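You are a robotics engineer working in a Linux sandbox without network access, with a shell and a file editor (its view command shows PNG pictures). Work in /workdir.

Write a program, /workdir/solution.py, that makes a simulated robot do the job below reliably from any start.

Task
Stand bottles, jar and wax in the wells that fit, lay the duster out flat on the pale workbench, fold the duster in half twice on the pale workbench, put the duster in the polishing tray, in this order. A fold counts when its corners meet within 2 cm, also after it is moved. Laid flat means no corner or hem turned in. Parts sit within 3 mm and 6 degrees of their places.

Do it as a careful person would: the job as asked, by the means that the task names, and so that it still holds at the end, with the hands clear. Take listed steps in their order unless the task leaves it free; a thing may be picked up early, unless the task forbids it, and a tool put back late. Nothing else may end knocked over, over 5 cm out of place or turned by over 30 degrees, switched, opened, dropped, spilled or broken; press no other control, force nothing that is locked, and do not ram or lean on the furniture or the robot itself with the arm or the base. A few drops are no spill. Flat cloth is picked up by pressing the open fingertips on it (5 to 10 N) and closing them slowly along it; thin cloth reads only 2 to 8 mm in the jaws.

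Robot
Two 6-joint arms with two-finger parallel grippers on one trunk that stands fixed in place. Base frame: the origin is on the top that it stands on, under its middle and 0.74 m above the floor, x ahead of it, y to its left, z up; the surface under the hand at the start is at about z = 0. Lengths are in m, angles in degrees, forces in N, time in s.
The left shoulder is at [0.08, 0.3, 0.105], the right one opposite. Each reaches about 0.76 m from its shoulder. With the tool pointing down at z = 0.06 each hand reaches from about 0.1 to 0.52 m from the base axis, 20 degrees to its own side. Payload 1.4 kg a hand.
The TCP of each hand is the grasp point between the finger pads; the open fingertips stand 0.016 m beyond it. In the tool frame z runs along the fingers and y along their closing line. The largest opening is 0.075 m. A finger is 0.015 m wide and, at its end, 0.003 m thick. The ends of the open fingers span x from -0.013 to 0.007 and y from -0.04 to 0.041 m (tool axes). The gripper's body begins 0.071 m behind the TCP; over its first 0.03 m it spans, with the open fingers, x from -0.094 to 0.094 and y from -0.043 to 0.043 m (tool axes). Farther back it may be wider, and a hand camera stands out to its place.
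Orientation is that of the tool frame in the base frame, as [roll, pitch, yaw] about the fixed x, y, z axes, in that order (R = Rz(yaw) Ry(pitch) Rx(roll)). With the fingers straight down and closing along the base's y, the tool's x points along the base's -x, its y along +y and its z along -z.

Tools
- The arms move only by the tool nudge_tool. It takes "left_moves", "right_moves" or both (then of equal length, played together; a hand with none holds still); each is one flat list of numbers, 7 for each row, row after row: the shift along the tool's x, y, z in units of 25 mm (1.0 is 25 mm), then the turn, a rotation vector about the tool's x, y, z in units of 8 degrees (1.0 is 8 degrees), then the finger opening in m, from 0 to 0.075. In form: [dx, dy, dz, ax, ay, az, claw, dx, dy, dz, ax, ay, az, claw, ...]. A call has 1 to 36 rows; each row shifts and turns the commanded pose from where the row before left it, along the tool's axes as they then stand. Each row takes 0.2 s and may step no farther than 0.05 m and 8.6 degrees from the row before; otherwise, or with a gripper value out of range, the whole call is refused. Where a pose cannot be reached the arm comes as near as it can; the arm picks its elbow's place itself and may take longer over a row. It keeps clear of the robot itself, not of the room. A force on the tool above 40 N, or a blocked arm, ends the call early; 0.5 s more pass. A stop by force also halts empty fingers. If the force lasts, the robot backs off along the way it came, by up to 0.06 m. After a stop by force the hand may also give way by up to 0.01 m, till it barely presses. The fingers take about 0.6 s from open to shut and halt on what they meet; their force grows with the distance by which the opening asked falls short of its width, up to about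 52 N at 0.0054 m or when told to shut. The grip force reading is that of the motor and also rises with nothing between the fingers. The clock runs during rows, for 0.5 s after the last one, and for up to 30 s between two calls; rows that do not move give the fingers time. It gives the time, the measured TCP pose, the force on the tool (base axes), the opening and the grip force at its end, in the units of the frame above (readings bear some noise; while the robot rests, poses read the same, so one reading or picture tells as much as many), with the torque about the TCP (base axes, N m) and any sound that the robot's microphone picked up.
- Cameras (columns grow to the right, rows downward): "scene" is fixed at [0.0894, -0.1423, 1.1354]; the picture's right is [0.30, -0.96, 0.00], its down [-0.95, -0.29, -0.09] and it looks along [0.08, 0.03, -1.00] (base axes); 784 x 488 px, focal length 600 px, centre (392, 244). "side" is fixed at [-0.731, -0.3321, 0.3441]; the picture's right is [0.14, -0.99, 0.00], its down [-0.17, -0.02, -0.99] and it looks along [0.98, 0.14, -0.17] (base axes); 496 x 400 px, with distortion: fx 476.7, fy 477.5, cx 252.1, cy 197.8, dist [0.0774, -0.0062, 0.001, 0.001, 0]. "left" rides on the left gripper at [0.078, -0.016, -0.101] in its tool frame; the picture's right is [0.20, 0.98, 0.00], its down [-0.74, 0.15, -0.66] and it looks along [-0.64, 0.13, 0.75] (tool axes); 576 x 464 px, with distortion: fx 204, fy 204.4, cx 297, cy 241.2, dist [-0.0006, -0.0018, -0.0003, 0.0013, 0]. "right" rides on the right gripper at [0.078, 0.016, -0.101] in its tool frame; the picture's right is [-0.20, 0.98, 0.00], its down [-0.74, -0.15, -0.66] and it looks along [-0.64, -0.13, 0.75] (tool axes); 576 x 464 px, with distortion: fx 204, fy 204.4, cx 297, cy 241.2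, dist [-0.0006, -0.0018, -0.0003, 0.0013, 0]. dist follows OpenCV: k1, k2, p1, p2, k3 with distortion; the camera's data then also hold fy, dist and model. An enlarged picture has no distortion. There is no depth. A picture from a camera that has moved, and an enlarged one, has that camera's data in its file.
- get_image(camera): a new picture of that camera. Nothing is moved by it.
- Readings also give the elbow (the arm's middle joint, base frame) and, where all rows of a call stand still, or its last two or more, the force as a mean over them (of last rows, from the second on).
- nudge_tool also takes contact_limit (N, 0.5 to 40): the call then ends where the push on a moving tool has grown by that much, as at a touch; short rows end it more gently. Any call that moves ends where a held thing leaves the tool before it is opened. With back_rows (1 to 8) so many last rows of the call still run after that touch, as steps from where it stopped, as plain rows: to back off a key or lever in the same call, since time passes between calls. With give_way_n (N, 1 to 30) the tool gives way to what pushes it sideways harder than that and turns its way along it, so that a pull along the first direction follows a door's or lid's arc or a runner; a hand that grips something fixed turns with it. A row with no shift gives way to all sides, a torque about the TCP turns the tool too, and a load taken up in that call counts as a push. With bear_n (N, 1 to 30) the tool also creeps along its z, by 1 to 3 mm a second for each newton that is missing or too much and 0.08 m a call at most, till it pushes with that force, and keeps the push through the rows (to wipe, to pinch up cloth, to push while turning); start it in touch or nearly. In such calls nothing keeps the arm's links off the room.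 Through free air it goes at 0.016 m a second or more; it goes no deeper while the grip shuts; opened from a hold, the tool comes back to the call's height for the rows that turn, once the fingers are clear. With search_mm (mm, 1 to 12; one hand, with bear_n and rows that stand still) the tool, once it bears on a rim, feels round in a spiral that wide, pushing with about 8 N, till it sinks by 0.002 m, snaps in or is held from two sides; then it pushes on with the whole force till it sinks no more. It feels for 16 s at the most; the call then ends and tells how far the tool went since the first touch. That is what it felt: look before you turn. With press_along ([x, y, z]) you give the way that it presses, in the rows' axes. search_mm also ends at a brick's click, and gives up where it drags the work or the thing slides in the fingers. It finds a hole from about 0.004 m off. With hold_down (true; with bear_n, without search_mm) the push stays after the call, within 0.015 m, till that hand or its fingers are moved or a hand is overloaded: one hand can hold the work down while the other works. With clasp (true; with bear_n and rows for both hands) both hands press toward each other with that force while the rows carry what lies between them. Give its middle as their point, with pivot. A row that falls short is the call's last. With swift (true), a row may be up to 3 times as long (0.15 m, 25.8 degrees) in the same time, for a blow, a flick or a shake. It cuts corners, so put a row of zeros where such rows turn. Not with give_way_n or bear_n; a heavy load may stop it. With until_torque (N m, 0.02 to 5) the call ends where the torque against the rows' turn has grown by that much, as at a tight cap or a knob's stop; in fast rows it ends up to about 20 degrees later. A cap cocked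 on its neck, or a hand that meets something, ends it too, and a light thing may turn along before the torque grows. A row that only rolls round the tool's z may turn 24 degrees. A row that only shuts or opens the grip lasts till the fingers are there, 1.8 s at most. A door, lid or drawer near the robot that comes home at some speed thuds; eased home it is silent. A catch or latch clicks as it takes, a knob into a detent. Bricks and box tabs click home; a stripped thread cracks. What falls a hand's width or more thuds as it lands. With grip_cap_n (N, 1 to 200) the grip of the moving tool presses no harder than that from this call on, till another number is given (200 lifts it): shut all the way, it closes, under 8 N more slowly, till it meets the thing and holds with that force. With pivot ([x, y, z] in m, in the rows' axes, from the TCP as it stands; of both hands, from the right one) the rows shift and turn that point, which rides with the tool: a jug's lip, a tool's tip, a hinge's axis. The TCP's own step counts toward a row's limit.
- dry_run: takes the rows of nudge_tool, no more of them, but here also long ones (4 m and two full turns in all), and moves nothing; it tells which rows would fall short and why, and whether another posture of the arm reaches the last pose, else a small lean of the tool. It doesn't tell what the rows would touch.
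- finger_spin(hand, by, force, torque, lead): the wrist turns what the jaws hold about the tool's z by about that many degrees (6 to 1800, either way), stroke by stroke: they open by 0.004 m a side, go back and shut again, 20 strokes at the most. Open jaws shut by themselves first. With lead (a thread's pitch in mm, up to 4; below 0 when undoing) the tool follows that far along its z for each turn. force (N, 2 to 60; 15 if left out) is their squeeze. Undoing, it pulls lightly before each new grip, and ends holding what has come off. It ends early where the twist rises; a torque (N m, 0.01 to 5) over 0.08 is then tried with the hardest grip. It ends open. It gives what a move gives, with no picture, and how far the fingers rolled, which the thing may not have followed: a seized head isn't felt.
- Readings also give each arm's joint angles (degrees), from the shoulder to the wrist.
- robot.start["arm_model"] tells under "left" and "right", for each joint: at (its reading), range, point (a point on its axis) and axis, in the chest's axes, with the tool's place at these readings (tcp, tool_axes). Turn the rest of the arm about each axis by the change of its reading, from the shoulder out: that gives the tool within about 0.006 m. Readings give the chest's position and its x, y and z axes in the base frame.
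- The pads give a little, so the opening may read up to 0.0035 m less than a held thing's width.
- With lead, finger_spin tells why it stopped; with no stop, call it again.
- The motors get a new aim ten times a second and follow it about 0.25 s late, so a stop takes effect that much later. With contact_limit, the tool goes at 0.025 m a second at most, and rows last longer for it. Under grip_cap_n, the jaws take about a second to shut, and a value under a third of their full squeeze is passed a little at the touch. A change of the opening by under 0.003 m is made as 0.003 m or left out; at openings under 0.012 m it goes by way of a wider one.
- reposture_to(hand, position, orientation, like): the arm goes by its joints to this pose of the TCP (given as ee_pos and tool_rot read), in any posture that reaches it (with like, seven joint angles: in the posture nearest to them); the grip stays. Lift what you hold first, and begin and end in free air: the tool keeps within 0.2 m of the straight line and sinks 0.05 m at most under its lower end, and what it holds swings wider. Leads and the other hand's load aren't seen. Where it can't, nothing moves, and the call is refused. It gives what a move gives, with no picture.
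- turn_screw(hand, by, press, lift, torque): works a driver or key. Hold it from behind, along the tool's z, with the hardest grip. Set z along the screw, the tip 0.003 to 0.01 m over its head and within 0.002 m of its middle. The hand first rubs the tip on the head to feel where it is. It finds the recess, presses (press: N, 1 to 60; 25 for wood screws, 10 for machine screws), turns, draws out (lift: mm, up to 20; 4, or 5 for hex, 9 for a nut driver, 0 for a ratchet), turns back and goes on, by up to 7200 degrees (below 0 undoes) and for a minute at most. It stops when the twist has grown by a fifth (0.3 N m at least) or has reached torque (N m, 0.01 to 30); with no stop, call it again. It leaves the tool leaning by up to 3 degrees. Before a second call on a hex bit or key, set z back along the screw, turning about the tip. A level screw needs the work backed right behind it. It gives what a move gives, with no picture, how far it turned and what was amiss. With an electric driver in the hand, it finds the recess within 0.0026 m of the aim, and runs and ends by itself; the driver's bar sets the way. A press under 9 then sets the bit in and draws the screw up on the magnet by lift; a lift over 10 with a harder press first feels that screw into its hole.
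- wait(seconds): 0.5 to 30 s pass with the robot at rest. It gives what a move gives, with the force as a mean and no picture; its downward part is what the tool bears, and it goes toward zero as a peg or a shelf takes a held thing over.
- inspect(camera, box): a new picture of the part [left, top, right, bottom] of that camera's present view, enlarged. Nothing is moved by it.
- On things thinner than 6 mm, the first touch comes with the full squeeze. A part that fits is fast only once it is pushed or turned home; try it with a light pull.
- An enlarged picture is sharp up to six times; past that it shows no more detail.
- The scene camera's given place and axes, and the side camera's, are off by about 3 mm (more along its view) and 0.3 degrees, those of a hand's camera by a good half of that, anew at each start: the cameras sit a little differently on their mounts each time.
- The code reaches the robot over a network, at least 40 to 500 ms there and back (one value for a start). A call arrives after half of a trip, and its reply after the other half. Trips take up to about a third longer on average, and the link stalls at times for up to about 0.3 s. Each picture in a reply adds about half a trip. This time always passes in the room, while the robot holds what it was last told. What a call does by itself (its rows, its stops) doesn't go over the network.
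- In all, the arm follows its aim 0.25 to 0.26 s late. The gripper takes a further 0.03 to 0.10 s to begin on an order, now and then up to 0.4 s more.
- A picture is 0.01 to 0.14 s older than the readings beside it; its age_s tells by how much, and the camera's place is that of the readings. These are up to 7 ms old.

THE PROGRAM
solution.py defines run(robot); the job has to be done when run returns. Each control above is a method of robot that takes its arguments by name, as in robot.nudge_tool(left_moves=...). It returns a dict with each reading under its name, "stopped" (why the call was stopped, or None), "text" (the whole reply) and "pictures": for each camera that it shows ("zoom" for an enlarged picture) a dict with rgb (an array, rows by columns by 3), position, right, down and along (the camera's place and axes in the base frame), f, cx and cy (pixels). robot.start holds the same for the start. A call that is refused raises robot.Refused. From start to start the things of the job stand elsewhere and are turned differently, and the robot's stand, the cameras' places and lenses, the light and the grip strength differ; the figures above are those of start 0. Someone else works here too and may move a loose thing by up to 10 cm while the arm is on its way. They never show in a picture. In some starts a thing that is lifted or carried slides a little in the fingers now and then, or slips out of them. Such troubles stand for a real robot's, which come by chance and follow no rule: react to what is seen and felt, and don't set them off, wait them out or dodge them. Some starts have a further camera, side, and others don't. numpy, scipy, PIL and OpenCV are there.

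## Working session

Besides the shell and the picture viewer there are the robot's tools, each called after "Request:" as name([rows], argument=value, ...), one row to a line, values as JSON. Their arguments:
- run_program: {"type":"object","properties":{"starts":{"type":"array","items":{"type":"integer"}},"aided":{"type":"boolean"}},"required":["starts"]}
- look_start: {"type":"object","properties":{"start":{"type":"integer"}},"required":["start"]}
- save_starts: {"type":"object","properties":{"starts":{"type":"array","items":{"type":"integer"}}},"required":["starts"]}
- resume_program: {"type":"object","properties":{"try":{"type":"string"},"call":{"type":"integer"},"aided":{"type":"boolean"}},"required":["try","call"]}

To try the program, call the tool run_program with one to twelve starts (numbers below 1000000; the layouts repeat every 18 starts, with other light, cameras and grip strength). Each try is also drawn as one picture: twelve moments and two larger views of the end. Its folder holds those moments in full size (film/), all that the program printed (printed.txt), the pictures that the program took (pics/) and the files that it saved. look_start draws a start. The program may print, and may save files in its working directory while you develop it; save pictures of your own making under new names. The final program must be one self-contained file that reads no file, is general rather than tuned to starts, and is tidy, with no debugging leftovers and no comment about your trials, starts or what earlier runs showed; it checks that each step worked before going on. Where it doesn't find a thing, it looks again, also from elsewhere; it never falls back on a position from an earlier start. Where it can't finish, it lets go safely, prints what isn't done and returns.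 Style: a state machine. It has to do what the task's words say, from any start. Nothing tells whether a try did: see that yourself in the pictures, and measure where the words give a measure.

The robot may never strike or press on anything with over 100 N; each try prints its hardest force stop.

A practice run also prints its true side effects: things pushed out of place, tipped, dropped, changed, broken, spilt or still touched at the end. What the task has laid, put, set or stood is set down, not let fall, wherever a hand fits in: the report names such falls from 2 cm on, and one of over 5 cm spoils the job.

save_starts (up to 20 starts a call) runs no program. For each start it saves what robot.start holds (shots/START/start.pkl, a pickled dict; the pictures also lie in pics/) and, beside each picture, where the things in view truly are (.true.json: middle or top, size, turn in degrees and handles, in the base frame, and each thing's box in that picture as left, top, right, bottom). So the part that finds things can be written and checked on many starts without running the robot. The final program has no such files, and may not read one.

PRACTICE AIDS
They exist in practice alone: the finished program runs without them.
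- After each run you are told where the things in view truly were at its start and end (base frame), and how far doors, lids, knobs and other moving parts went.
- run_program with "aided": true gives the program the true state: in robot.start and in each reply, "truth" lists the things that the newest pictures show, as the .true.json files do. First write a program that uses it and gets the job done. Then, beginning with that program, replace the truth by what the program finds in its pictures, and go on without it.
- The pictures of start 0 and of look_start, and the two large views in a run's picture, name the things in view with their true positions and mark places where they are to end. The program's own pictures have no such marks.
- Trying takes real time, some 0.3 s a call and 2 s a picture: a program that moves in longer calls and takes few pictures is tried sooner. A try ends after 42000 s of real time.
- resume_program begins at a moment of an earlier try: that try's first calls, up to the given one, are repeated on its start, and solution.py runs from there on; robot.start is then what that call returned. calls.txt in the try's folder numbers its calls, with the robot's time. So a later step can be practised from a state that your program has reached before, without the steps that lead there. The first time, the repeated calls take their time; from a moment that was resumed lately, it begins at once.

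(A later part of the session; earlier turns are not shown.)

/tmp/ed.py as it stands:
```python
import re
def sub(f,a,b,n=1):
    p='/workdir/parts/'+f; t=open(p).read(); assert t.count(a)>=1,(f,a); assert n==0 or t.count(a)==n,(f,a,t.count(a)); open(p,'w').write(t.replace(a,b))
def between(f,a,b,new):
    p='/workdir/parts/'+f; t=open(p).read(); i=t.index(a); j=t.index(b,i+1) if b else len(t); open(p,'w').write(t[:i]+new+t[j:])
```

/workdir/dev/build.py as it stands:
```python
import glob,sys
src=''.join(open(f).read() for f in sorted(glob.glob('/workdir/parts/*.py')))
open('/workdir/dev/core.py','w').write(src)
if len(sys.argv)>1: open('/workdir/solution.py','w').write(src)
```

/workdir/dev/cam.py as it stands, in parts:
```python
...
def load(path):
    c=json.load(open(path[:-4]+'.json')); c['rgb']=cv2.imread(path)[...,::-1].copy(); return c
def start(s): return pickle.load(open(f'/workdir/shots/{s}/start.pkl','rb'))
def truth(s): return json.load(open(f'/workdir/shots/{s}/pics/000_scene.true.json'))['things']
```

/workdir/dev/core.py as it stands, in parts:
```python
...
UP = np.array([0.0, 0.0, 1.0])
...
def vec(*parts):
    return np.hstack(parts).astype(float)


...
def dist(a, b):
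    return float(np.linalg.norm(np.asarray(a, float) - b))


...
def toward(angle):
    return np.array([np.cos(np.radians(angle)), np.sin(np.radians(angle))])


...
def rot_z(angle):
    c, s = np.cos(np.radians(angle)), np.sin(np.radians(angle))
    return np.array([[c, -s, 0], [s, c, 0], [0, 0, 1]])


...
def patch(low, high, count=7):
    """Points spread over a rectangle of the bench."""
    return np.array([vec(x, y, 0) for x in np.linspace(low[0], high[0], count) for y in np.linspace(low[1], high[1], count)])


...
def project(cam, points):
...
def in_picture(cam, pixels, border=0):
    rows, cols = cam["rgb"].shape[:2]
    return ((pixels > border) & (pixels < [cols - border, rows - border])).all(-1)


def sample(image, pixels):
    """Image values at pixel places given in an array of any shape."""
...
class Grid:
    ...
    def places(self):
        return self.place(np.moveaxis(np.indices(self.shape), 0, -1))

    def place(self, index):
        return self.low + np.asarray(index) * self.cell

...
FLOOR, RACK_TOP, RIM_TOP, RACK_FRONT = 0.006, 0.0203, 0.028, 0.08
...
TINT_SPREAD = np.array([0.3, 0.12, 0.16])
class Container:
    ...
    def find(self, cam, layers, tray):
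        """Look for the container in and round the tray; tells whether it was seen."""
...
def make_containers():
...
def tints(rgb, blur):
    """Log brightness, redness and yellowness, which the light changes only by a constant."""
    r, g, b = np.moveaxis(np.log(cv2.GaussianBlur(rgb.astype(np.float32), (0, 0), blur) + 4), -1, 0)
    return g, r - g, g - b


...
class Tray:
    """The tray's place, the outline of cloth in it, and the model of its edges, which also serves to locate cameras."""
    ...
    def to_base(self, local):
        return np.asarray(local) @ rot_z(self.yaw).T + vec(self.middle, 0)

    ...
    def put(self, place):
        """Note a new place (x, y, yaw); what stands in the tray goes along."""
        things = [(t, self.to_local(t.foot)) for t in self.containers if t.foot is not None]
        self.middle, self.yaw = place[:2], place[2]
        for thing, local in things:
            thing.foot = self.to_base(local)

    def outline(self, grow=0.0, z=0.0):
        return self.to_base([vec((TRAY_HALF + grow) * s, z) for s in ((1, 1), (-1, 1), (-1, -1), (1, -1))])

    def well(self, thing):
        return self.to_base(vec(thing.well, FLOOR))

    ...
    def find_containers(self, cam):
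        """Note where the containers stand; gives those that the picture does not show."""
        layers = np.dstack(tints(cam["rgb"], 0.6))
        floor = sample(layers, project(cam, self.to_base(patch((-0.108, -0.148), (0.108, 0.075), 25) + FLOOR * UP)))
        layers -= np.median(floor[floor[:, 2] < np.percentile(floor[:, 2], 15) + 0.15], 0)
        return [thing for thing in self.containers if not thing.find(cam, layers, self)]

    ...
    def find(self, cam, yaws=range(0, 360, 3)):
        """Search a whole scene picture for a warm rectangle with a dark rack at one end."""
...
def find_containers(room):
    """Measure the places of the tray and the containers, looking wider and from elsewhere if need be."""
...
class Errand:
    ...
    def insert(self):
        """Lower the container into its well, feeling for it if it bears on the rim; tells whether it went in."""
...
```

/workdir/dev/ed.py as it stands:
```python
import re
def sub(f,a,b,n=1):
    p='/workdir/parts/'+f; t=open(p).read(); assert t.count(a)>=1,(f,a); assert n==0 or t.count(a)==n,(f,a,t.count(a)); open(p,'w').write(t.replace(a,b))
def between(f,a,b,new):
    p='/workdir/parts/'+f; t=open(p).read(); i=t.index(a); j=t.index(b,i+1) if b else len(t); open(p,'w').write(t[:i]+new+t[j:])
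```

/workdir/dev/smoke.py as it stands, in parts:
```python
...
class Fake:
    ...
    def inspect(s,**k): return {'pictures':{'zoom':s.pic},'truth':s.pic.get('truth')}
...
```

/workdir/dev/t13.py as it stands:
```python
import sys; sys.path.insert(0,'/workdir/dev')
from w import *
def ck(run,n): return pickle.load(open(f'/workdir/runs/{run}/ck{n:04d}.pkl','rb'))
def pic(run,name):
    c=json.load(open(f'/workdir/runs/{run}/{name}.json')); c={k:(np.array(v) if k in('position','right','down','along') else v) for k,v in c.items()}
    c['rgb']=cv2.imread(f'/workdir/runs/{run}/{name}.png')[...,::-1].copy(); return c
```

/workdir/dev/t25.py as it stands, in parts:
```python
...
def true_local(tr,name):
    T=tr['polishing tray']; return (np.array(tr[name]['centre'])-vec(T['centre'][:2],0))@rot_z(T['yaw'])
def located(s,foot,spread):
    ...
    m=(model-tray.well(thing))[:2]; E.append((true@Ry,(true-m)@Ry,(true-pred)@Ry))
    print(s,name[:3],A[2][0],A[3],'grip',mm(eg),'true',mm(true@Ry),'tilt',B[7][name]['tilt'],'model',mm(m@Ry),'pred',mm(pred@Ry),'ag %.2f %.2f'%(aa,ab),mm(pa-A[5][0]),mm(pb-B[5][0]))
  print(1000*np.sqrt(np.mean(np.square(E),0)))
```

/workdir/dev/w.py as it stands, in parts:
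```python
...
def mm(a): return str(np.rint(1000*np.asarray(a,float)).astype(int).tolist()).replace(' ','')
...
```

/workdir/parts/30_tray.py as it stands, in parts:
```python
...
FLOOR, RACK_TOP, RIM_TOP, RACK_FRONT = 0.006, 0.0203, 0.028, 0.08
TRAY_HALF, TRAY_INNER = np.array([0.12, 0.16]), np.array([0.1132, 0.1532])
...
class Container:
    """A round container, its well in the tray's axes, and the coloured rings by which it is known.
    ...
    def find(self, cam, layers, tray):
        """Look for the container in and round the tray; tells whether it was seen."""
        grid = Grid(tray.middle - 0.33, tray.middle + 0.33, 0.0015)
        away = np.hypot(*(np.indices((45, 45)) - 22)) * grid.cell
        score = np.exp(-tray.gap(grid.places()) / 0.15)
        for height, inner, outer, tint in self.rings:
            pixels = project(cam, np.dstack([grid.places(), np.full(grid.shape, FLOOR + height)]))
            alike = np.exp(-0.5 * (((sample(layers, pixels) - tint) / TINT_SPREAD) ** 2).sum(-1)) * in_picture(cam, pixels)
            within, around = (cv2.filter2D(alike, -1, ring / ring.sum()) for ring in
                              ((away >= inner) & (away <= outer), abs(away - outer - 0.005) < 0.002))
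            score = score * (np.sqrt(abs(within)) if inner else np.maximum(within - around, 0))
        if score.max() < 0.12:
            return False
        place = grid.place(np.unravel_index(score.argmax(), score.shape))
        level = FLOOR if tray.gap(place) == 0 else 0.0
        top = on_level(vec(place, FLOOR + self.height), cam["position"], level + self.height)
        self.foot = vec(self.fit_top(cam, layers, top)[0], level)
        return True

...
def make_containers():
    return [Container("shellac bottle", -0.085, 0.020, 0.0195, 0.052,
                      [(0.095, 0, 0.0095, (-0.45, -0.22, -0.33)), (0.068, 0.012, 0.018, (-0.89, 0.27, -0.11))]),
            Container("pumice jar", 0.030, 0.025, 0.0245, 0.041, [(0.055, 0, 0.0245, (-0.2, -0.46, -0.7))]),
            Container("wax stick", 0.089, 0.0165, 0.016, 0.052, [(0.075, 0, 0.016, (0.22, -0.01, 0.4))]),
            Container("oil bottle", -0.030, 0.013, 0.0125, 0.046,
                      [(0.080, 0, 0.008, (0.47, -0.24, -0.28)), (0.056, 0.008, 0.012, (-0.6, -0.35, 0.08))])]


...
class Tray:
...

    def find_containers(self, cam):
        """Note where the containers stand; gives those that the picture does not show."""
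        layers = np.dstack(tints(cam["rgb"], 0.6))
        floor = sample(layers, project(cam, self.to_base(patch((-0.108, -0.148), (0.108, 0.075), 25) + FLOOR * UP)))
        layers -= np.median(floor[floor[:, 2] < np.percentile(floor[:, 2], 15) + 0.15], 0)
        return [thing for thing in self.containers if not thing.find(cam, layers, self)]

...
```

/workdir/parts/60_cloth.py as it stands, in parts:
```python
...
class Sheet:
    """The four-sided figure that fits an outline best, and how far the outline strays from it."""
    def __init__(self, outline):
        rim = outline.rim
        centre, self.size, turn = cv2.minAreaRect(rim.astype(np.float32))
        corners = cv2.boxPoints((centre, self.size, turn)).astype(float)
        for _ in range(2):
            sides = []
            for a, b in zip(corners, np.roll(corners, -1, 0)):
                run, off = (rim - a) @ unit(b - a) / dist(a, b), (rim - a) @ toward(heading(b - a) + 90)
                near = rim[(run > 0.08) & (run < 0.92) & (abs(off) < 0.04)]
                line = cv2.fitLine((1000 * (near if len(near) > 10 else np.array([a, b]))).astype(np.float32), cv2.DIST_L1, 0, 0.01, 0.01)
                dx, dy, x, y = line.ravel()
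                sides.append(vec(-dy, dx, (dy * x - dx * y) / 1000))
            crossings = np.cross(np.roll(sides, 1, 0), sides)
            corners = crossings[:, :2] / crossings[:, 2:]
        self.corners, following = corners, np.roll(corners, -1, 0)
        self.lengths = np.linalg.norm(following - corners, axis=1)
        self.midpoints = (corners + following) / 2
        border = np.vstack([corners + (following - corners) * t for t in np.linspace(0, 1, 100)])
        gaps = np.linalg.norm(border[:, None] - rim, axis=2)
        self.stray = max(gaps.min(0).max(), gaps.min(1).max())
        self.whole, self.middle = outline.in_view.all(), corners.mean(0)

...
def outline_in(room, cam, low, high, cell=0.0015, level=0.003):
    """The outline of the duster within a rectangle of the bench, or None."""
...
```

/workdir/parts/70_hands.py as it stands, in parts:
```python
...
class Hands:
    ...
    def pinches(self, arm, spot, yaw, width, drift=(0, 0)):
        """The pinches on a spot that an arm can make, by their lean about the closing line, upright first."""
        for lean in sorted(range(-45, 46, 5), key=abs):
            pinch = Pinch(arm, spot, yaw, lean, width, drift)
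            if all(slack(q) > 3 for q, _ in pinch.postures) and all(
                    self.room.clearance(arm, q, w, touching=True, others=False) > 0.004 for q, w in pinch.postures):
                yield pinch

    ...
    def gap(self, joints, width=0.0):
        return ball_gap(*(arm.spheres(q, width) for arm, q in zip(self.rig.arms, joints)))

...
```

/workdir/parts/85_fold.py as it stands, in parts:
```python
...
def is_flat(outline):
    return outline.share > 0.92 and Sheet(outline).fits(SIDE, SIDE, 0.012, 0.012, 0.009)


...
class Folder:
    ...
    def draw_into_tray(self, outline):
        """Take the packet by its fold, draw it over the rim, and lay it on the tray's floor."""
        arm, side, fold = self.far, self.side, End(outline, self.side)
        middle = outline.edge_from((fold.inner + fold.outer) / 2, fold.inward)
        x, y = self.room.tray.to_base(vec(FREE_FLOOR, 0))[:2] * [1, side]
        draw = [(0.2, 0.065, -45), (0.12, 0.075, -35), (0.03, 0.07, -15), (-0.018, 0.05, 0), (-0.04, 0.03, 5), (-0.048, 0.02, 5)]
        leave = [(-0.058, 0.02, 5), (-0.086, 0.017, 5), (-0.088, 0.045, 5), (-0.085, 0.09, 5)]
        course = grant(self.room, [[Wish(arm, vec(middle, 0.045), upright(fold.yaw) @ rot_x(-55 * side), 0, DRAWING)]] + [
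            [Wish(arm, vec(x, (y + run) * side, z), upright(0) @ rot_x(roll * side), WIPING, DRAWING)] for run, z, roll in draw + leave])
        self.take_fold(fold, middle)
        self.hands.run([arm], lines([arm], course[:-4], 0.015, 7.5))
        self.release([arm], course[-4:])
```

View /workdir/view/m.png

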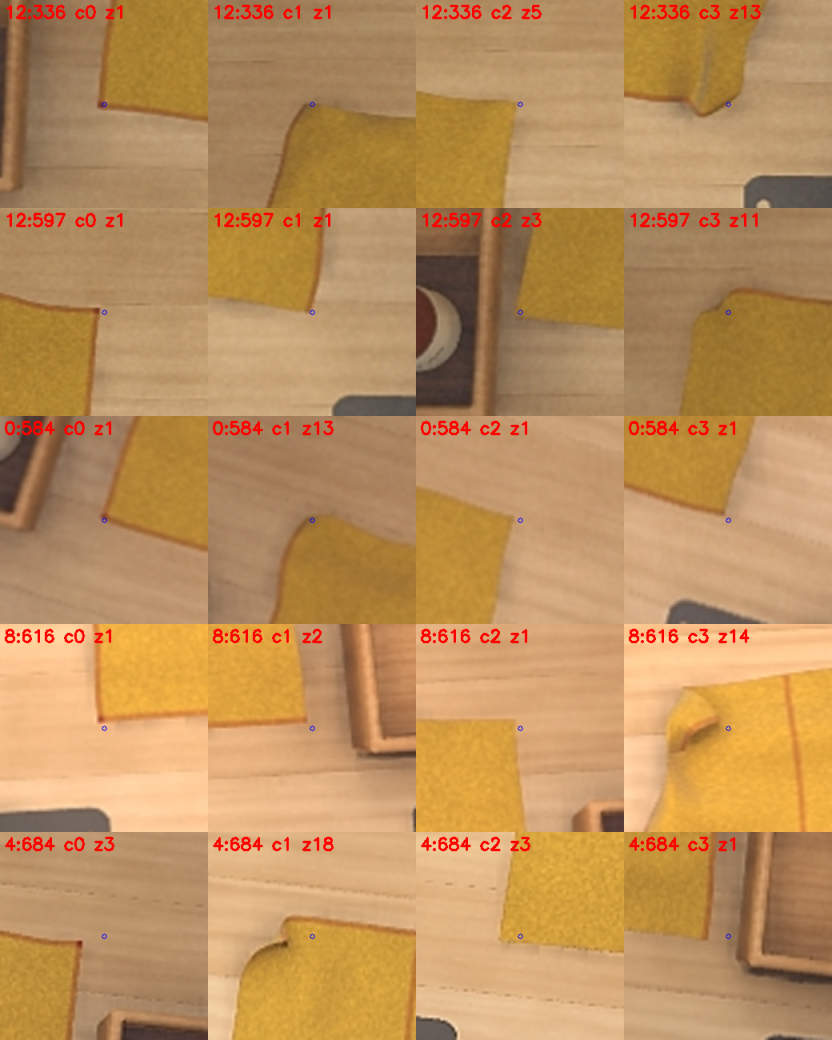

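```bash
cd /workdir; cat > /tmp/c.py <<'EOF'
from w import *
from t13 import ck
job,name,n,tr=ck('119_start9',447); tray=job.tray
for f in('119_start9/v0450','119_start9/v0451','118_start9/v0438','118_start9/v0439'):
    cam=load(f'/workdir/runs/{f}_scenez.png'); layers=np.dstack(tints(cam['rgb'],0.6))
    floor=sample(layers,project(cam,tray.to_base(patch((-0.108,-0.148),(0.108,0.075),25)+FLOOR*UP)))
    ref=np.median(floor[floor[:,2]<np.percentile(floor[:,2],15)+0.15],0); print(f,ref.round(2),np.percentile(floor[:,2],[5,15,30,50,80]).round(2),[t.name for t in tray.find_containers(cam)])
    t=tray.containers[0]; w=tray.well(t)
    for h,i,o,tint in t.rings:
        P=np.array([w+vec(r*toward(a),h) for a in range(0,360,20) for r in np.linspace(i+.001,o-.001,3)]); v=sample(layers,project(cam,P))-ref
        Q=np.array([w+vec((o+.005)*toward(a),h) for a in range(0,360,20)]); u=sample(layers,project(cam,Q))-ref
        al=lambda v:np.exp(-.5*(((v-tint)/TINT_SPREAD)**2).sum(-1)).mean()
        print('  ',tint,np.median(v,0).round(2),'%.2f %.2f'%(al(v),al(u)))
EOF
dev/py /tmp/c.py; grep -n "XX\|!" runs/094_start2/log.txt | cut -c1-230 | tail -12; tail -22 runs/094_start2/log.txt | cut -c1-200
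```

```text
119_start9/v0450 [4.68 0.23 0.3 ] [0.24 0.29 0.32 0.65 0.76] ['shellac bottle']
   (-0.45, -0.22, -0.33) [-0.83 -0.34 -0.46] 0.19 0.09
   (-0.89, 0.27, -0.11) [-0.82  0.19 -0.29] 0.29 0.01
119_start9/v0451 [4.67 0.23 0.31] [0.24 0.29 0.32 0.65 0.76] ['shellac bottle']
   (-0.45, -0.22, -0.33) [-0.8  -0.34 -0.45] 0.22 0.10
   (-0.89, 0.27, -0.11) [-0.81  0.15 -0.31] 0.26 0.00
118_start9/v0438 [4.86 0.23 0.32] [0.27 0.31 0.34 0.7  0.82] ['shellac bottle']
   (-0.45, -0.22, -0.33) [-0.84 -0.32 -0.43] 0.25 0.08
   (-0.89, 0.27, -0.11) [-0.84  0.2  -0.23] 0.44 0.01
118_start9/v0439 [4.86 0.23 0.32] [0.27 0.31 0.34 0.69 0.82] []
   (-0.45, -0.22, -0.33) [-0.85 -0.31 -0.44] 0.26 0.08
   (-0.89, 0.27, -0.11) [-0.84  0.19 -0.23] 0.46 0.01
18:142    ! stopped in row 4 (left hand): the force on the tool changed by as much as was asked; the commanded pose now lies on the row's line, as far along as the tool got
19:144    ! the left tool went since the first touch: [-0.0041, -0.0027, -0.0143] | stopped in row 5 (left hand): it sank and bears again, or is held from two sides; the commanded pose is now the measured one
43:251   XX Setback('a pinch took no cloth') < clamp < take < step < spread_duster
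47:270   XX Setback('a pinch took no cloth') < clamp < take < step < spread_duster
127:615   XX Setback('the duster slipped out of the fingers') < run < carry < hang < step < spread_duster
132:628    ! stopped in row 19 (right hand): the held thing left the tool; the commanded pose is now the measured one
133:629    ! stopped in row 2 (right hand): the held thing left the tool; the commanded pose is now the measured one
135:633    ! heard: thud
622 toss
622 take [('r', '[393,-166]', 21, 0, 'c0:29')]
628    ! stopped in row 19 (right hand): the held thing left the tool; the commanded pose is now the measured one
629    ! stopped in row 2 (right hand): the held thing left the tool; the commanded pose is now the measured one
632   widths [0.0096]
633    ! heard: thud
637 == spread_duster t=1424 wall 2911 cpu 48
639 see [[394,-10,2],[335,-70,0],[320,-14,1],[451,-48,20]] 0.22 top 0.076 share 0.20 [122,174,160,258] stray 60 whole 1 [84, 74, 70, 57, 119, 136]
639 take [('l', '[424,-49]', -159, -5, 'c3:27'), ('r', '[266,-91]', 20, 40, 'c1:71')]
653   widths [0.0021, 0.0023]
660   inward False span 0.244 turn -69
664 == spread_duster t=1495 wall 3092 cpu 49
667 see [[326,235,1],[374,-99,27],[271,-109,1],[104,179,1]] 0.57 top 0.041 share 0.55 [284,225,337,233] stray 34 whole 1 [338, 348, 228, 106, 388, 332]
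667 take [('l', '[306,202]', -80, 0, 'c0:38'), ('r', '[362,-88]', 99, 0, 'c1:16')]
675   widths [0.0018, 0.0016]
681   inward False span 0.337 turn 9
686 == spread_duster t=1550 wall 3197 cpu 50
689 see [[223,209,2],[203,-117,14],[517,-104,1],[468,249,1]] 0.84 top 0.034 share 0.83 [329,332,357,283] stray 15 whole 1 [326, 429, 248, 314, 452, 356]
689 take [('l', '[442,223]', -81, 0, 'c3:36'), ('r', '[487,-95]', 98, 20, 'c2:31')]
700   widths [0.0018, 0.0018]
705   outward span 0.342 turn 8
708 end
```

```bash
cd /workdir; cat > /tmp/c.py <<'EOF'
from w import *
rows={}
fs=[f for s in range(18) for r in('094','085','084') for f in sorted(glob.glob(f'/workdir/runs/{r}_start{s}/v*scenez.png'))]
for f in fs:
    cam=load(f); T={t['name']:t for t in (cam.get('truth') or []) if 'centre' in t}
    if 'polishing tray' not in T or 'shellac bottle' not in T: continue
    tray=Tray(make_containers()); tt=T['polishing tray']; yaw=[v for k,v in tt.items() if 'turn' in k or 'yaw' in k][0]; tray.put(vec(tt['centre'][:2],yaw))
    if not in_picture(cam,project(cam,tray.outline(0.01,0.05))).all(): continue
    layers=np.dstack(tints(cam['rgb'],0.6)); floor=sample(layers,project(cam,tray.to_base(patch((-0.108,-0.148),(0.108,0.075),25)+FLOOR*UP)))
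    ref=np.median(floor[floor[:,2]<np.percentile(floor[:,2],15)+0.15],0); layers-=ref
    for t in tray.containers:
        if t.name not in T or not t.find(cam,layers,tray):
            rows.setdefault((t.name,'miss'),[]).append(f[14:-11]); continue
        for k,(h,i,o,tint) in enumerate(t.rings):
            P=np.array([t.foot+vec(r*toward(a),h) for a in range(0,360,20) for r in np.linspace(i+.001,o-.001,3)])
            rows.setdefault((t.name,k,abs(tray.middle[1])>0.25),[]).append(np.median(sample(layers,project(cam,P)),0))
for k,v in sorted(rows.items(),key=str):
    if k[1]=='miss': print(k,len(v),v[:8])
    else: print(k,len(v),[t for t in make_containers() if t.name==k[0]][0].rings[k[1]][3],np.percentile(v,[3,50,97],axis=0).T.round(2).tolist())
EOF
time dev/py /tmp/c.py
```

```text
('oil bottle', 0, np.False_) 364 (0.47, -0.24, -0.28) [[0.34, 0.44, 0.54], [-0.32, -0.23, -0.21], [-0.32, -0.28, -0.25]]
('oil bottle', 0, np.True_) 39 (0.47, -0.24, -0.28) [[0.28, 0.33, 0.5], [-0.24, -0.24, -0.23], [-0.31, -0.29, -0.28]]
('oil bottle', 1, np.False_) 364 (-0.6, -0.35, 0.08) [[-0.64, -0.45, -0.33], [-0.48, -0.34, -0.24], [-0.04, 0.08, 0.13]]
('oil bottle', 1, np.True_) 39 (-0.6, -0.35, 0.08) [[-0.5, -0.44, -0.34], [-0.51, -0.45, -0.38], [-0.15, -0.08, 0.02]]
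('pumice jar', 'miss') 30 ['085_start1/v0098', '085_start1/v0100', '085_start1/v0109', '085_start1/v0111', '085_start1/v0120', '085_start1/v0122', '085_start1/v0131', '085_start1/v0133']
('pumice jar', 0, np.False_) 335 (-0.2, -0.46, -0.7) [[-0.42, -0.25, -0.1], [-0.61, -0.46, -0.36], [-0.83, -0.72, -0.6]]
('pumice jar', 0, np.True_) 38 (-0.2, -0.46, -0.7) [[-0.5, -0.4, -0.36], [-0.65, -0.61, -0.54], [-0.84, -0.81, -0.77]]
('shellac bottle', 'miss') 36 ['094_start2/v0190', '094_start2/v0522', '084_start2/v0186', '084_start2/v0200', '084_start2/v0202', '084_start2/v0223', '084_start2/v0225', '094_start3/v0191']
('shellac bottle', 0, np.False_) 351 (-0.45, -0.22, -0.33) [[-0.81, -0.5, -0.23], [-0.3, -0.23, -0.21], [-0.43, -0.35, -0.28]]
('shellac bottle', 0, np.True_) 16 (-0.45, -0.22, -0.33) [[-0.73, -0.62, -0.55], [-0.29, -0.28, -0.27], [-0.43, -0.4, -0.39]]
('shellac bottle', 1, np.False_) 351 (-0.89, 0.27, -0.11) [[-1.05, -0.93, -0.78], [0.23, 0.27, 0.31], [-0.26, -0.17, -0.11]]
('shellac bottle', 1, np.True_) 16 (-0.89, 0.27, -0.11) [[-0.82, -0.77, -0.75], [0.24, 0.25, 0.26], [-0.24, -0.19, -0.18]]
('wax stick', 0, np.False_) 364 (0.22, -0.01, 0.4) [[0.02, 0.16, 0.28], [-0.1, 0.02, 0.04], [0.28, 0.37, 0.56]]
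('wax stick', 0, np.True_) 39 (0.22, -0.01, 0.4) [[-0.03, 0.14, 0.19], [0.02, 0.03, 0.04], [0.44, 0.53, 0.67]]
real	1m47.392s
user	1m40.642s
sys	0m6.692s
```

```bash
cd /workdir; cat > /tmp/e1.py <<'EOF'
import sys; sys.path.insert(0,'/workdir/dev')
from ed import *
f='30_tray.py'
sub(f,"(-0.45, -0.22, -0.33)), (0.068, 0.012, 0.018, (-0.89, 0.27, -0.11))","(-0.6, -0.26, -0.38)), (0.068, 0.012, 0.018, (-0.89, 0.25, -0.2))")
sub(f,"(-0.2, -0.46, -0.7)","(-0.28, -0.5, -0.74)")
sub(f,"(0.22, -0.01, 0.4)","(0.16, 0.01, 0.42)")
sub(f,"(0.47, -0.24, -0.28)), (0.056, 0.008, 0.012, (-0.6, -0.35, 0.08))","(0.43, -0.24, -0.28)), (0.056, 0.008, 0.012, (-0.5, -0.37, 0.04))")
EOF
python3 /tmp/e1.py; python3 dev/build.py; cat > /tmp/c.py <<'EOF'
from w import *
import inspect
src=inspect.getsource(Container.find).replace('if score.max() < 0.12:','self.score=score.max(); self.second=score[np.linalg.norm(grid.places()-grid.place(np.unravel_index(score.argmax(), score.shape)),axis=2)>0.025].max()\n        if 0:')
import textwrap; exec(textwrap.dedent(src),core.__dict__); Container.find=core.find
rows={}
fs=[f for r in('094','118','119','092') for f in sorted(glob.glob(f'/workdir/runs/{r}_start*/v*scenez.png'))]+sorted(glob.glob('/workdir/shots/*/pics/000_scene.png'))
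for f in fs:
    cam=load(f); tr=cam.get('truth') or (json.load(open(f[:-4]+'.true.json'))['things'] if 'shots' in f else [])
    T={t['name']:t for t in tr if 'centre' in t}
    if 'polishing tray' not in T or 'shellac bottle' not in T: continue
    tray=Tray(make_containers()); tt=T['polishing tray']; yaw=[v for k,v in tt.items() if 'turn' in k or 'yaw' in k][0]; tray.put(vec(tt['centre'][:2],yaw))
    if not in_picture(cam,project(cam,tray.outline(0.01,0.05))).all(): continue
    tray.find_containers(cam)
    for t in tray.containers:
        if t.name in T: rows.setdefault(t.name,[]).append((t.score,t.second,dist(t.foot[:2],T[t.name]['centre'][:2]),f[9:-11]))
for k,v in rows.items():
    a=np.array([r[:3] for r in v]); good=a[:,2]<0.02
    print(k,len(v),'score',np.percentile(a[good,0],[0,2,10,50]).round(2),'second',np.percentile(a[good,1],[50,90,98,100]).round(2),'bad',[(round(r[0],2),r[3]) for r in v if r[2]>=0.02][:8],'low',[(round(r[0],2),r[3]) for r in v if r[2]<0.02 and r[0]<.15][:8])
EOF
time dev/py /tmp/c.py
```

```text
shellac bottle 195 score [0.11 0.15 0.3  0.5 ] second [0.02 0.06 0.09 0.12] bad [(np.float64(0.08), 'runs/094_start14/v0477')] low [(np.float64(0.11), 'runs/094_start2/v0190'), (np.float64(0.11), 'runs/094_start2/v0522'), (np.float64(0.14), 'runs/094_start3/v0191'), (np.float64(0.13), 'runs/094_start3/v0327')]
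pumice jar 195 score [0.09 0.23 0.28 0.67] second [0.07 0.09 0.09 0.1 ] bad [] low [(np.float64(0.09), 'shots/19/pics/00'), (np.float64(0.15), 'shots/8/pics/00')]
wax stick 195 score [0.22 0.25 0.51 0.73] second [0.02 0.14 0.37 0.47] bad [(np.float64(0.22), 'runs/094_start14/v0477'), (np.float64(0.32), 'runs/094_start14/v0506'), (np.float64(0.33), 'runs/094_start14/v0508'), (np.float64(0.32), 'runs/094_start14/v0513'), (np.float64(0.32), 'runs/094_start14/v0514'), (np.float64(0.32), 'runs/092_start9/v0455')] low []
oil bottle 195 score [0.21 0.27 0.39 0.49] second [0.02 0.04 0.04 0.05] bad [] low []
real	0m47.974s
user	0m46.169s
sys	0m3.112s
```

```bash
cd /workdir; sed -n 40,176p parts/55_wells.py
```

```text
        return min((slack(q) - 3) / 10, (gap - 0.002) / 0.015, 1.0)

    def yaws_at(self, foot, width):
        """The yaws with which the hand can go down round the container at a place, each with its ease."""
        bearing = self.arm.bearing(foot)
        eases = [(min(self.ease(foot + k * self.clear, yaw, width) for k in (0, 0.5, 1)), yaw)
                 for yaw in bearing + np.arange(-105, 106, 7.5)]
        return sorted(((ease - abs(yaw - bearing) / 500, yaw) for ease, yaw in eases if ease > 0), reverse=True)

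    def course(self):
        """Foot places and yaws, a short way apart, from stop to stop."""
        feet = [a + (b - a) * t for a, b in zip(self.stops, self.stops[1:])
                for t in np.linspace(0, 1, 2 + int(dist(a, b) / 0.015))[1:]]
        return list(zip(feet, np.linspace(*self.yaws, len(feet))))

    def free(self):
        """Whether hand and container pass all else on their course."""
        tray, thing = self.room.tray, self.thing
        others = [t for t in tray.containers if t is not thing]
        course = self.course()
        return (all(foot[2] > t.foot[2] + t.height + 0.01 or dist(foot[:2], t.foot[:2]) > t.radius + thing.radius + 0.012
                    for foot, _ in course for t in others)
                and all(self.ease(foot, yaw, 2 * thing.radius) > 0 for foot, yaw in course))

    def plan(self, height):
        """Choose stops and yaws for carrying at a height; gives the ease of the way, or None."""
        tray, thing = self.room.tray, self.thing
        start, goal = thing.foot, tray.well(thing)
        takes, puts = self.yaws_at(start, self.wide), self.yaws_at(goal, self.loose)
        pairs = sorted(itertools.product(takes[:8], puts[:8]), key=lambda p: abs(p[0][1] - p[1][1]) / 300 - p[0][0] - p[1][0])
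        detours = [[]] + [[place] for place in tray.to_base(patch((-0.08, -0.05), (0.08, 0.05), 3))]
        for (take, put), detour in itertools.product(pairs[:12:3], detours):
            self.stops, self.yaws = [vec(place[:2], FLOOR + height) for place in (start, *detour, goal)], (take[1], put[1])
            if self.free():
                return min(take[0], put[0])
        return None

    def take(self):
        arm, thing = self.arm, self.thing
        p, R = self.pose(thing.foot, self.yaws[0])
        self.room.make_way(arm, [arm.joints_for(*self.pose(foot + z, yaw)) for foot, yaw in self.course() for z in (0, self.clear)])
        self.room.travel(arm, arm.joints_for(p + self.clear, R), self.wide)
        arm.settle(p + self.clear, R)
        cam = hand_picture(self.room.rig, arm)
        place, shown = thing.fit_top(cam, np.dstack(tints(cam["rgb"], 0.6)), thing.foot + thing.height * UP)
        if (shown < 0.35 or dist(place, thing.foot[:2]) > 0.006) and dist(thing.foot, thing.doubted) > 0.003:
            thing.doubted = thing.foot
            raise Setback(f"the {thing.name} is not where it was")
        if arm.follow([(p, R)], step=0.015, contact_limit=10):
            raise Setback(f"the fingers met something at the {thing.name}")
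        arm.settle(p, R)
        arm.hold(0.0, 3, grip_cap_n=GRIP_FORCE)
        self.check_grip()

    def check_grip(self):
        self.arm.holding = abs(self.arm.reading("width") + 0.0015 - 2 * self.thing.radius) < 0.005
        if not self.arm.holding:
            raise Setback(f"the {self.thing.name} is not in the fingers")

    def flank(self):
        """How the colour changes up the held container's side, by the millimetre, where no neighbour hides it."""
        thing, cam, grip = self.thing, hand_picture(self.room.rig, self.arm), self.arm.pose()[0]
        heights = np.arange(-0.025, thing.height - 0.008, 0.001) - thing.grip_height
        points = grip + heights[:, None] * UP + thing.radius * unit((cam["position"] - grip) * [1, 1, 0])
        pixels = project(cam, points)[:, None] + np.outer(np.arange(-4, 5, 2), [1, 0])
        colours = sample(np.dstack(tints(cam["rgb"], 0.8)), pixels).mean(1)
        hidden = [hidden_by(points, cam["position"], t.foot, t.radius + 0.004, t.height + 0.004) & (points[:, 2] < t.height + 0.01)
                  for t in self.room.tray.containers if t is not thing]
        return np.clip(np.gradient(colours, axis=0), -0.1, 0.1) * ~np.any(hidden, 0)[:, None]

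    def slid(self, taken):
        """Whether the container has slid down in the fingers since its flank looked as taken."""
        now = self.flank()
        likeness = [unit(taken[28:]).ravel() @ unit(now[28 - k:len(now) - k]).ravel() for k in range(26)]
        return np.argmax(likeness) > 3 and max(likeness) > 0.4

    def carry(self, course):
        """Lift the container to the first place of a course and take it along."""
        for part in (course[:1], course[1:]):
            stopped = self.arm.follow([self.pose(*stop) for stop in part], step=0.02)
            self.check_grip()
            if stopped:
                raise Setback(f"the {self.thing.name} met something")
            self.arm.settle(*self.pose(*part[-1]))

    def insert(self):
        """Lower the container into its well, feeling for it if it bears on the rim; tells whether it went in."""
        arm, well = self.arm, self.room.tray.well(self.thing)
        p, R = self.pose(well, self.yaws[1])
        down = (R.T @ -UP).tolist()
        if not arm.follow([(p + 0.021 * UP, R)], step=0.01, contact_limit=12):
            arm.settle(p + 0.021 * UP, R)
            arm.follow([(p + 0.003 * UP, R)], step=0.005, contact_limit=8)
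        for options in ({}, {"search_mm": 5}, {"search_mm": 8}):
            arm.hold(rows=5, bear_n=5, press_along=down, **options)
            if arm.pose()[0][2] < p[2] + 0.008:
                return dist(arm.pose()[0][:2], p[:2]) < 0.011
        return False

    def let_go(self):
        self.arm.hold(self.loose, 2, grip_cap_n=200)
        self.arm.holding = False
        self.room.rig.rise([self.arm], self.clear[2])

    def run(self):
        """Take the container to its well; if it slides in the fingers or does not go in, stand it where it was."""
        arm, thing = self.arm, self.thing
        course = [(self.stops[0], self.yaws[0])] + self.course()
        try:
            self.take()
            taken = self.flank()
            self.carry(course)
            slid = self.slid(taken)
            if slid or not self.insert():
                self.carry(course[::-1])
                raise Setback(f"the {thing.name} " + ("slid in the fingers" if slid else "did not go into its well"))
        finally:
            if arm.holding and arm.pose()[0][2] > FLOOR + thing.grip_height + 0.005:
                arm.shift((thing.grip_height - arm.pose()[0][2]) * UP, step=0.005, contact_limit=8)
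            self.let_go()


def next_errand(room):
    """The errand for a container that is not yet in its well: low and upright if any can be, None if there is none."""
    waiting = [thing for thing in room.tray.containers if not room.tray.seated(thing)]
    for height, thing in itertools.product((LOW_CARRY, HIGH_CARRY), waiting):
        options = []
        for lean, arm in itertools.product((0, 12, -12, 24, 36), room.rig.arms):
            errand = Errand(room, arm, thing, lean)
            ease = errand.plan(height)
            if ease is not None:
                options.append((ease - abs(lean) / 60, errand))
                if ease > 0.6:
                    break
        if options:
            return max(options, key=lambda option: option[0])[1]
    return None
```

```bash
cd /workdir; grep -h -B2 "would meet" runs/094_start*/log.txt | cut -c1-200 | head -40; echo; grep -h "XX" runs/094_start*/log.txt | sed 's/^[0-9]* *//' | cut -c1-120 | sort | uniq -c | sort -rn | head -20; grep -h -B1 "took no cloth" runs/094_start*/log.txt | grep take\ | cut -c1-160 | head -40
```

```text
661   widths [0.0056, 0.0017]
665   inward False span 0.147 turn -2
665   XX Setback('the arms would meet') < poses < course < carry < lay_inward < step < spread_duster
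--
672 take [('l', '[355,39]', -107, 20, 'c1:29'), ('r', '[319,-78]', 72, 40, 'c2:52')]
685   widths [0.0034, 0.0017]
685   XX Setback('the arms would meet') < poses < course < carry < hang < step < spread_duster
--
738 see [[210,-201,9],[266,-95,28],[218,111,1],[184,-176,1]] 0.26 top 0.048 share 0.24 [147,208,180,255] stray 26 whole 1 [121, 312, 36, 213, 118, 289]
738 take [('l', '[262,-43]', -119, 40, 'c1:51'), ('r', '[200,-159]', 60, 15, 'c3:23')]
748    ! right hand out of reach, approached as far as the arm can: row 1 (row 1: the arm would meet the robot's body; short by 0.006 m and 0.0 degrees) | stopped in row 1 (right hand): the arm was bl
748   widths [0.0034, 0.002]
749    ! right hand out of reach, approached as far as the arm can: row 1 (row 1: the arm would meet the robot's body; short by 0.028 m and 3.0 degrees)
--
261 take [('l', '[351,176]', -74, 20, 'c2:103'), ('r', '[380,52]', 105, 40, 'c1:32')]
273   widths [0.0021, 0.0026]
273   XX Setback('the arms would meet') < poses < course < carry < hang < step < spread_duster
--
278 take [('l', '[252,164]', -63, 20, 'c0:43'), ('r', '[313,53]', 116, 40, 'c3:8')]
290   widths [0.0021, 0.0018]
290   XX Setback('the arms would meet') < poses < course < carry < hang < step < spread_duster
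--
407    ! left hand out of reach, approached as far as the arm can: row 11 (row 11: joint 2 at its end (1 is at the shoulder); short by 0.0 m and 0.0 degrees)
409    ! left hand out of reach, approached as far as the arm can: row 1 (row 1: joint 2 at its end (1 is at the shoulder); short by 0.003 m and 7.0 degrees)
410    ! left hand out of reach, approached as far as the arm can: row 6 (row 6: the arm would meet the robot's body; short by 0.007 m and 1.0 degrees)
--
274   widths [0.0037, 0.0032]
278   inward False span 0.117 turn -40
278   XX Setback('the arms would meet') < poses < course < carry < lay_inward < step < spread_duster
--
417   XX Setback('the left arm met something on its way') < travel < come_down < take < step < spread_duster
417 == spread_duster t=709 wall 1322 cpu 38
418    ! left hand out of reach, approached as far as the arm can: row 1 (row 1: the arm would meet the robot's body; short by 0.026 m and 4.0 degrees) | hardest press of base, trunk or arm so far: 22
--
422   XX Setback('the left arm met something on its way') < travel < come_down < take < step < spread_duster
422 == spread_duster t=713 wall 1326 cpu 39
423    ! left hand out of reach, approached as far as the arm can: row 3 (row 3: the arm would meet the robot's body; short by 0.034 m and 6.0 degrees) | hardest press of base, trunk or arm so far: 22
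--
427   XX Setback('the left arm met something on its way') < travel < come_down < take < step < spread_duster
427 == spread_duster t=719 wall 1330 cpu 39

     52 XX Setback('the left arm met something on its way') < travel < come_down < take < step < spread_duster
     18 XX Setback('a pinch took no cloth') < clamp < take < step < spread_duster
      4 XX Setback('the shellac bottle slid in the fingers') < run < stand_containers
      4 XX Setback('the arms would meet') < poses < course < carry < hang < step < spread_duster
      3 XX Setback('the arms would meet') < poses < course < carry < lay_inward < step < spread_duster
      2 XX Setback('the pumice jar is not in the fingers') < check_grip < carry < run < stand_containers
      2 XX Setback('the oil bottle is not where it was') < take < run < stand_containers
      2 XX Setback('a pinch took no cloth') < clamp < take < toss < fetch_duster
      1 XX Setback('the pumice jar slid in the fingers') < run < stand_containers
      1 XX Setback('the left hand has nowhere to look from') < look_at < see_duster < look < spread_duster
      1 XX Setback('the left arm met something on its way') < travel < come_down < take < toss < step < spread_duster
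      1 XX Setback('the fingers met something on their way down') < come_down < take < step < spread_duster
      1 XX Setback('the duster slipped out of the fingers') < run < carry < hang < step < spread_duster
      1 XX Setback('a hand fell short of its pose') < run < carry < hang < step < spread_duster
      1 XX Refused('row 1 steps farther than a row can; nothing moved') < _answer < call < call < play < press < stroke < take <
      1 XX Refused('row 1 steps farther than a row can; nothing moved') < _answer < call < call < play < hold < clamp < take < s
441 take [('l', '[172,-162]', 37, -25, 'c3:46'), ('r', '[457,-217]', 82, 5, 'c2:37')]
457   XX Setback('a pinch took no cloth') < clamp < take < step < spread_duster
359    ! left hand out of reach, approached as far as the arm can: row 1 (row 1: the arm can't take that pose from this posture; short by 0.009 m and 8.0 degree
359   XX Setback('a pinch took no cloth') < clamp < take < step < spread_duster
412   XX Setback('a pinch took no cloth') < clamp < take < step < spread_duster
214   XX Setback('a pinch took no cloth') < clamp < take < toss < fetch_duster
224 take [('l', '[258,578]', 54, 0, 'c1:62')]
235   XX Setback('a pinch took no cloth') < clamp < take < toss < fetch_duster
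483 take [('l', '[460,-162]', -42, 35, 'c3:29'), ('r', '[148,-163]', 2, 0, 'c0:36')]
497   XX Setback('a pinch took no cloth') < clamp < take < step < spread_duster
550 take [('l', '[153,128]', -42, 0, 'c1:15'), ('r', '[170,-183]', 92, 0, 'c0:35')]
564   XX Setback('a pinch took no cloth') < clamp < take < step < spread_duster
598 take [('l', '[202,151]', -3, 5, 'c0:29'), ('r', '[474,142]', 41, 35, 'c1:36')]
612   XX Setback('a pinch took no cloth') < clamp < take < step < spread_duster
237 take [('l', '[451,75]', -103, 0, 'c2:38'), ('r', '[193,-80]', 31, 0, 'c3:32')]
251   XX Setback('a pinch took no cloth') < clamp < take < step < spread_duster
256 take [('l', '[464,64]', -105, 5, 'c2:38'), ('r', '[194,-83]', 29, 0, 'c3:33')]
270   XX Setback('a pinch took no cloth') < clamp < take < step < spread_duster
645 take [('l', '[330,64]', -86, 10, 'c0:45'), ('r', '[344,-113]', 93, 25, 'c1:68')]
660   XX Setback('a pinch took no cloth') < clamp < take < step < spread_duster
430 take [('l', '[445,200]', -89, 0, 'c0:38'), ('r', '[451,-107]', 45, 5, 'c3:51')]
444   XX Setback('a pinch took no cloth') < clamp < take < step < spread_duster
220 take [('l', '[376,127]', -103, 10, 'c2:79'), ('r', '[343,-16]', 76, 35, 'c1:37')]
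236   XX Setback('a pinch took no cloth') < clamp < take < step < spread_duster
241 take [('l', '[360,134]', -97, 10, 'c2:55'), ('r', '[342,-5]', 82, 40, 'c1:35')]
257   XX Setback('a pinch took no cloth') < clamp < take < step < spread_duster
293 take [('l', '[194,214]', 67, -10, 'c3:66'), ('r', '[328,154]', 112, 30, 'c2:42')]
309   XX Setback('a pinch took no cloth') < clamp < take < step < spread_duster
342 take [('l', '[205,167]', -6, 10, 'c0:31'), ('r', '[475,140]', 38, 40, 'c3:42')]
357   XX Setback('a pinch took no cloth') < clamp < take < step < spread_duster
414 take [('l', '[460,152]', -91, 15, 'c2:36'), ('r', '[180,148]', -46, -25, 'c3:40')]
429   XX Setback('a pinch took no cloth') < clamp < take < step < spread_duster
672 take [('l', '[193,200]', -9, 5, 'c2:37'), ('r', '[487,158]', 35, 40, 'c1:36')]
688   XX Setback('a pinch took no cloth') < clamp < take < step < spread_duster
431   XX Setback('a pinch took no cloth') < clamp < take < step < spread_duster
499 take [('l', '[340,151]', -52, 0, 'c3:14'), ('r', '[314,-131]', 82, 0, 'c2:39')]
513   XX Setback('a pinch took no cloth') < clamp < take < step < spread_duster
```

```bash
cd /workdir; cat > /tmp/e1.py <<'EOF'
import sys; sys.path.insert(0,'/workdir/dev')
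from ed import *
f='30_tray.py'
sub(f,'''        score = np.exp(-tray.gap(grid.places()) / 0.15)
''','''        score = np.exp(-tray.gap(grid.places()) / 0.15)
        if self.foot is not None:
            score[np.linalg.norm(grid.places() - self.foot[:2], axis=2) < 0.006] *= 2.5
''')
sub(f,'''    def find_containers(self, cam):''','''    def in_the_way(self, places):
        """Whether rim or rack stand at any of the places, so that fingers would take hold of them."""
        local = (places - self.middle) @ rot_z(self.yaw)[:2, :2]
        on_floor = (abs(local) < TRAY_INNER - 0.012).all(1) & (local[:, 1] < RACK_FRONT - 0.012)
        return not (on_floor.all() or (self.gap(places) > 0.01).all())

    def find_containers(self, cam):''')
f='70_hands.py'
sub(f,'''upright first."""
''','''upright first."""
        if self.room.tray.in_the_way(spot + np.outer([-0.5, 0, 0.5], width * toward(yaw + 90))):
            return
''')
f='60_cloth.py'
sub(f,'''        border = np.vstack([corners + (following - corners) * t for t in np.linspace(0, 1, 100)])
        gaps = np.linalg.norm(border[:, None] - rim, axis=2)
        self.stray = max(gaps.min(0).max(), gaps.min(1).max())
''','''        border = corners + (following - corners) * np.linspace(0, 1, 100)[:, None, None]
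        gaps = np.linalg.norm(border[:, :, None] - rim, axis=3)
        self.stray = max(gaps.min((0, 1)).max(), gaps.min(2).max())
        self.corner_gaps, self.side_gap = gaps[0].min(1), gaps[17:83].min(2).max()
''')
f='85_fold.py'
sub(f,'''        draw = [(0.2, 0.065, -45), (0.12, 0.075, -35), (0.03, 0.07, -15), (-0.018, 0.05, 0), (-0.04, 0.03, 5), (-0.048, 0.02, 5)]
        leave = [(-0.058, 0.02, 5), (-0.086, 0.017, 5), (-0.088, 0.045, 5), (-0.085, 0.09, 5)]
''','''        draw = [(0.2, 0.065, -45), (0.12, 0.075, -35), (0.03, 0.07, -15), (-0.025, 0.05, 0), (-0.048, 0.03, 5), (-0.056, 0.02, 5)]
        leave = [(-0.064, 0.028, 5), (-0.076, 0.036, 5), (-0.082, 0.05, 5), (-0.082, 0.09, 5)]
''')
EOF
python3 /tmp/e1.py; python3 dev/build.py; cat dev/t13.py | head -20; cat > /tmp/c.py <<'EOF'
from w import *
from t13 import ck
for s in range(18):
  for c in sorted(glob.glob(f'/workdir/runs/094_start{s}/ck*.pkl')):
    job,name,n,tr=pickle.load(open(c,'rb'))
    if name!='spread_duster': continue
    fs=[f for f in sorted(glob.glob(f'/workdir/runs/094_start{s}/v*scenez.png')) if n<int(f.split('/v')[-1][:4])<n+8]
    if not fs: continue
    cam=load(fs[0]); d=[t for t in cam['truth'] if t['name']=='duster']
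    if not d or d[0].get('lies_open',0)<0.9: continue
    C=np.array(d[0]['own_corners']); o=outline_in(job.room,cam,C[:,:2].min(0)-.04,C[:,:2].max(0)+.04); S=Sheet(o)
    k=[np.linalg.norm(C[:,:2]-q,axis=1).argmin() for q in S.corners]
    print(s,n,'open',d[0]['lies_open'],'top',mm(d[0]['top_z']),'share %.2f'%o.share,mm(S.lengths),'side',mm(S.side_gap),'corner',mm(S.corner_gaps),'z',mm(C[k,2]),'off',mm(np.linalg.norm(C[k,:2]-S.corners,axis=1)),'FLAT'*is_flat(o))
EOF
dev/py /tmp/c.py
```

```text
import sys; sys.path.insert(0,'/workdir/dev')
from w import *
def ck(run,n): return pickle.load(open(f'/workdir/runs/{run}/ck{n:04d}.pkl','rb'))
def pic(run,name):
    c=json.load(open(f'/workdir/runs/{run}/{name}.json')); c={k:(np.array(v) if k in('position','right','down','along') else v) for k,v in c.items()}
    c['rgb']=cv2.imread(f'/workdir/runs/{run}/{name}.png')[...,::-1].copy(); return c
0 410 open 0.97 top 15 share 0.94 [346,351,351,329] side 6 corner [1,1,14,3] z [1,1,12,1] off [7,5,14,2] 
0 438 open 1.0 top 12 share 0.98 [350,351,350,353] side 1 corner [1,1,10,2] z [1,1,12,1] off [6,5,15,4] 
0 459 open 0.96 top 15 share 0.94 [348,347,352,326] side 3 corner [2,5,12,2] z [1,1,12,1] off [9,10,16,4] 
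0 486 open 0.99 top 12 share 0.98 [349,348,354,351] side 2 corner [1,3,12,1] z [1,1,12,1] off [5,6,15,4] 
0 533 open 0.98 top 18 share 0.98 [351,347,351,353] side 2 corner [3,8,7,12] z [1,18,1,1] off [2,9,4,22] 
0 581 open 0.98 top 13 share 0.98 [355,352,346,351] side 3 corner [3,3,7,5] z [1,1,1,13] off [0,3,1,9] 
2 326 open 0.98 top 15 share 0.97 [349,351,346,352] side 3 corner [5,1,6,9] z [2,1,14,1] off [7,10,14,15] Traceback (most recent call last):
  File "/tmp/c.py", line 13, in <module>
    print(s,n,'open',d[0]['lies_open'],'top',mm(d[0]['top_z']),'share %.2f'%o.share,mm(S.lengths),'side',mm(S.side_gap),'corner',mm(S.corner_gaps),'z',mm(C[k,2]),'off',mm(np.linalg.norm(C[k,:2]-S.corners,axis=1)),'FLAT'*is_flat(o))
                                                                                                                                                                                                                     ~~~~~~^~~~~~~~~~~
TypeError: can't multiply sequence by non-int of type 'numpy.bool'
```

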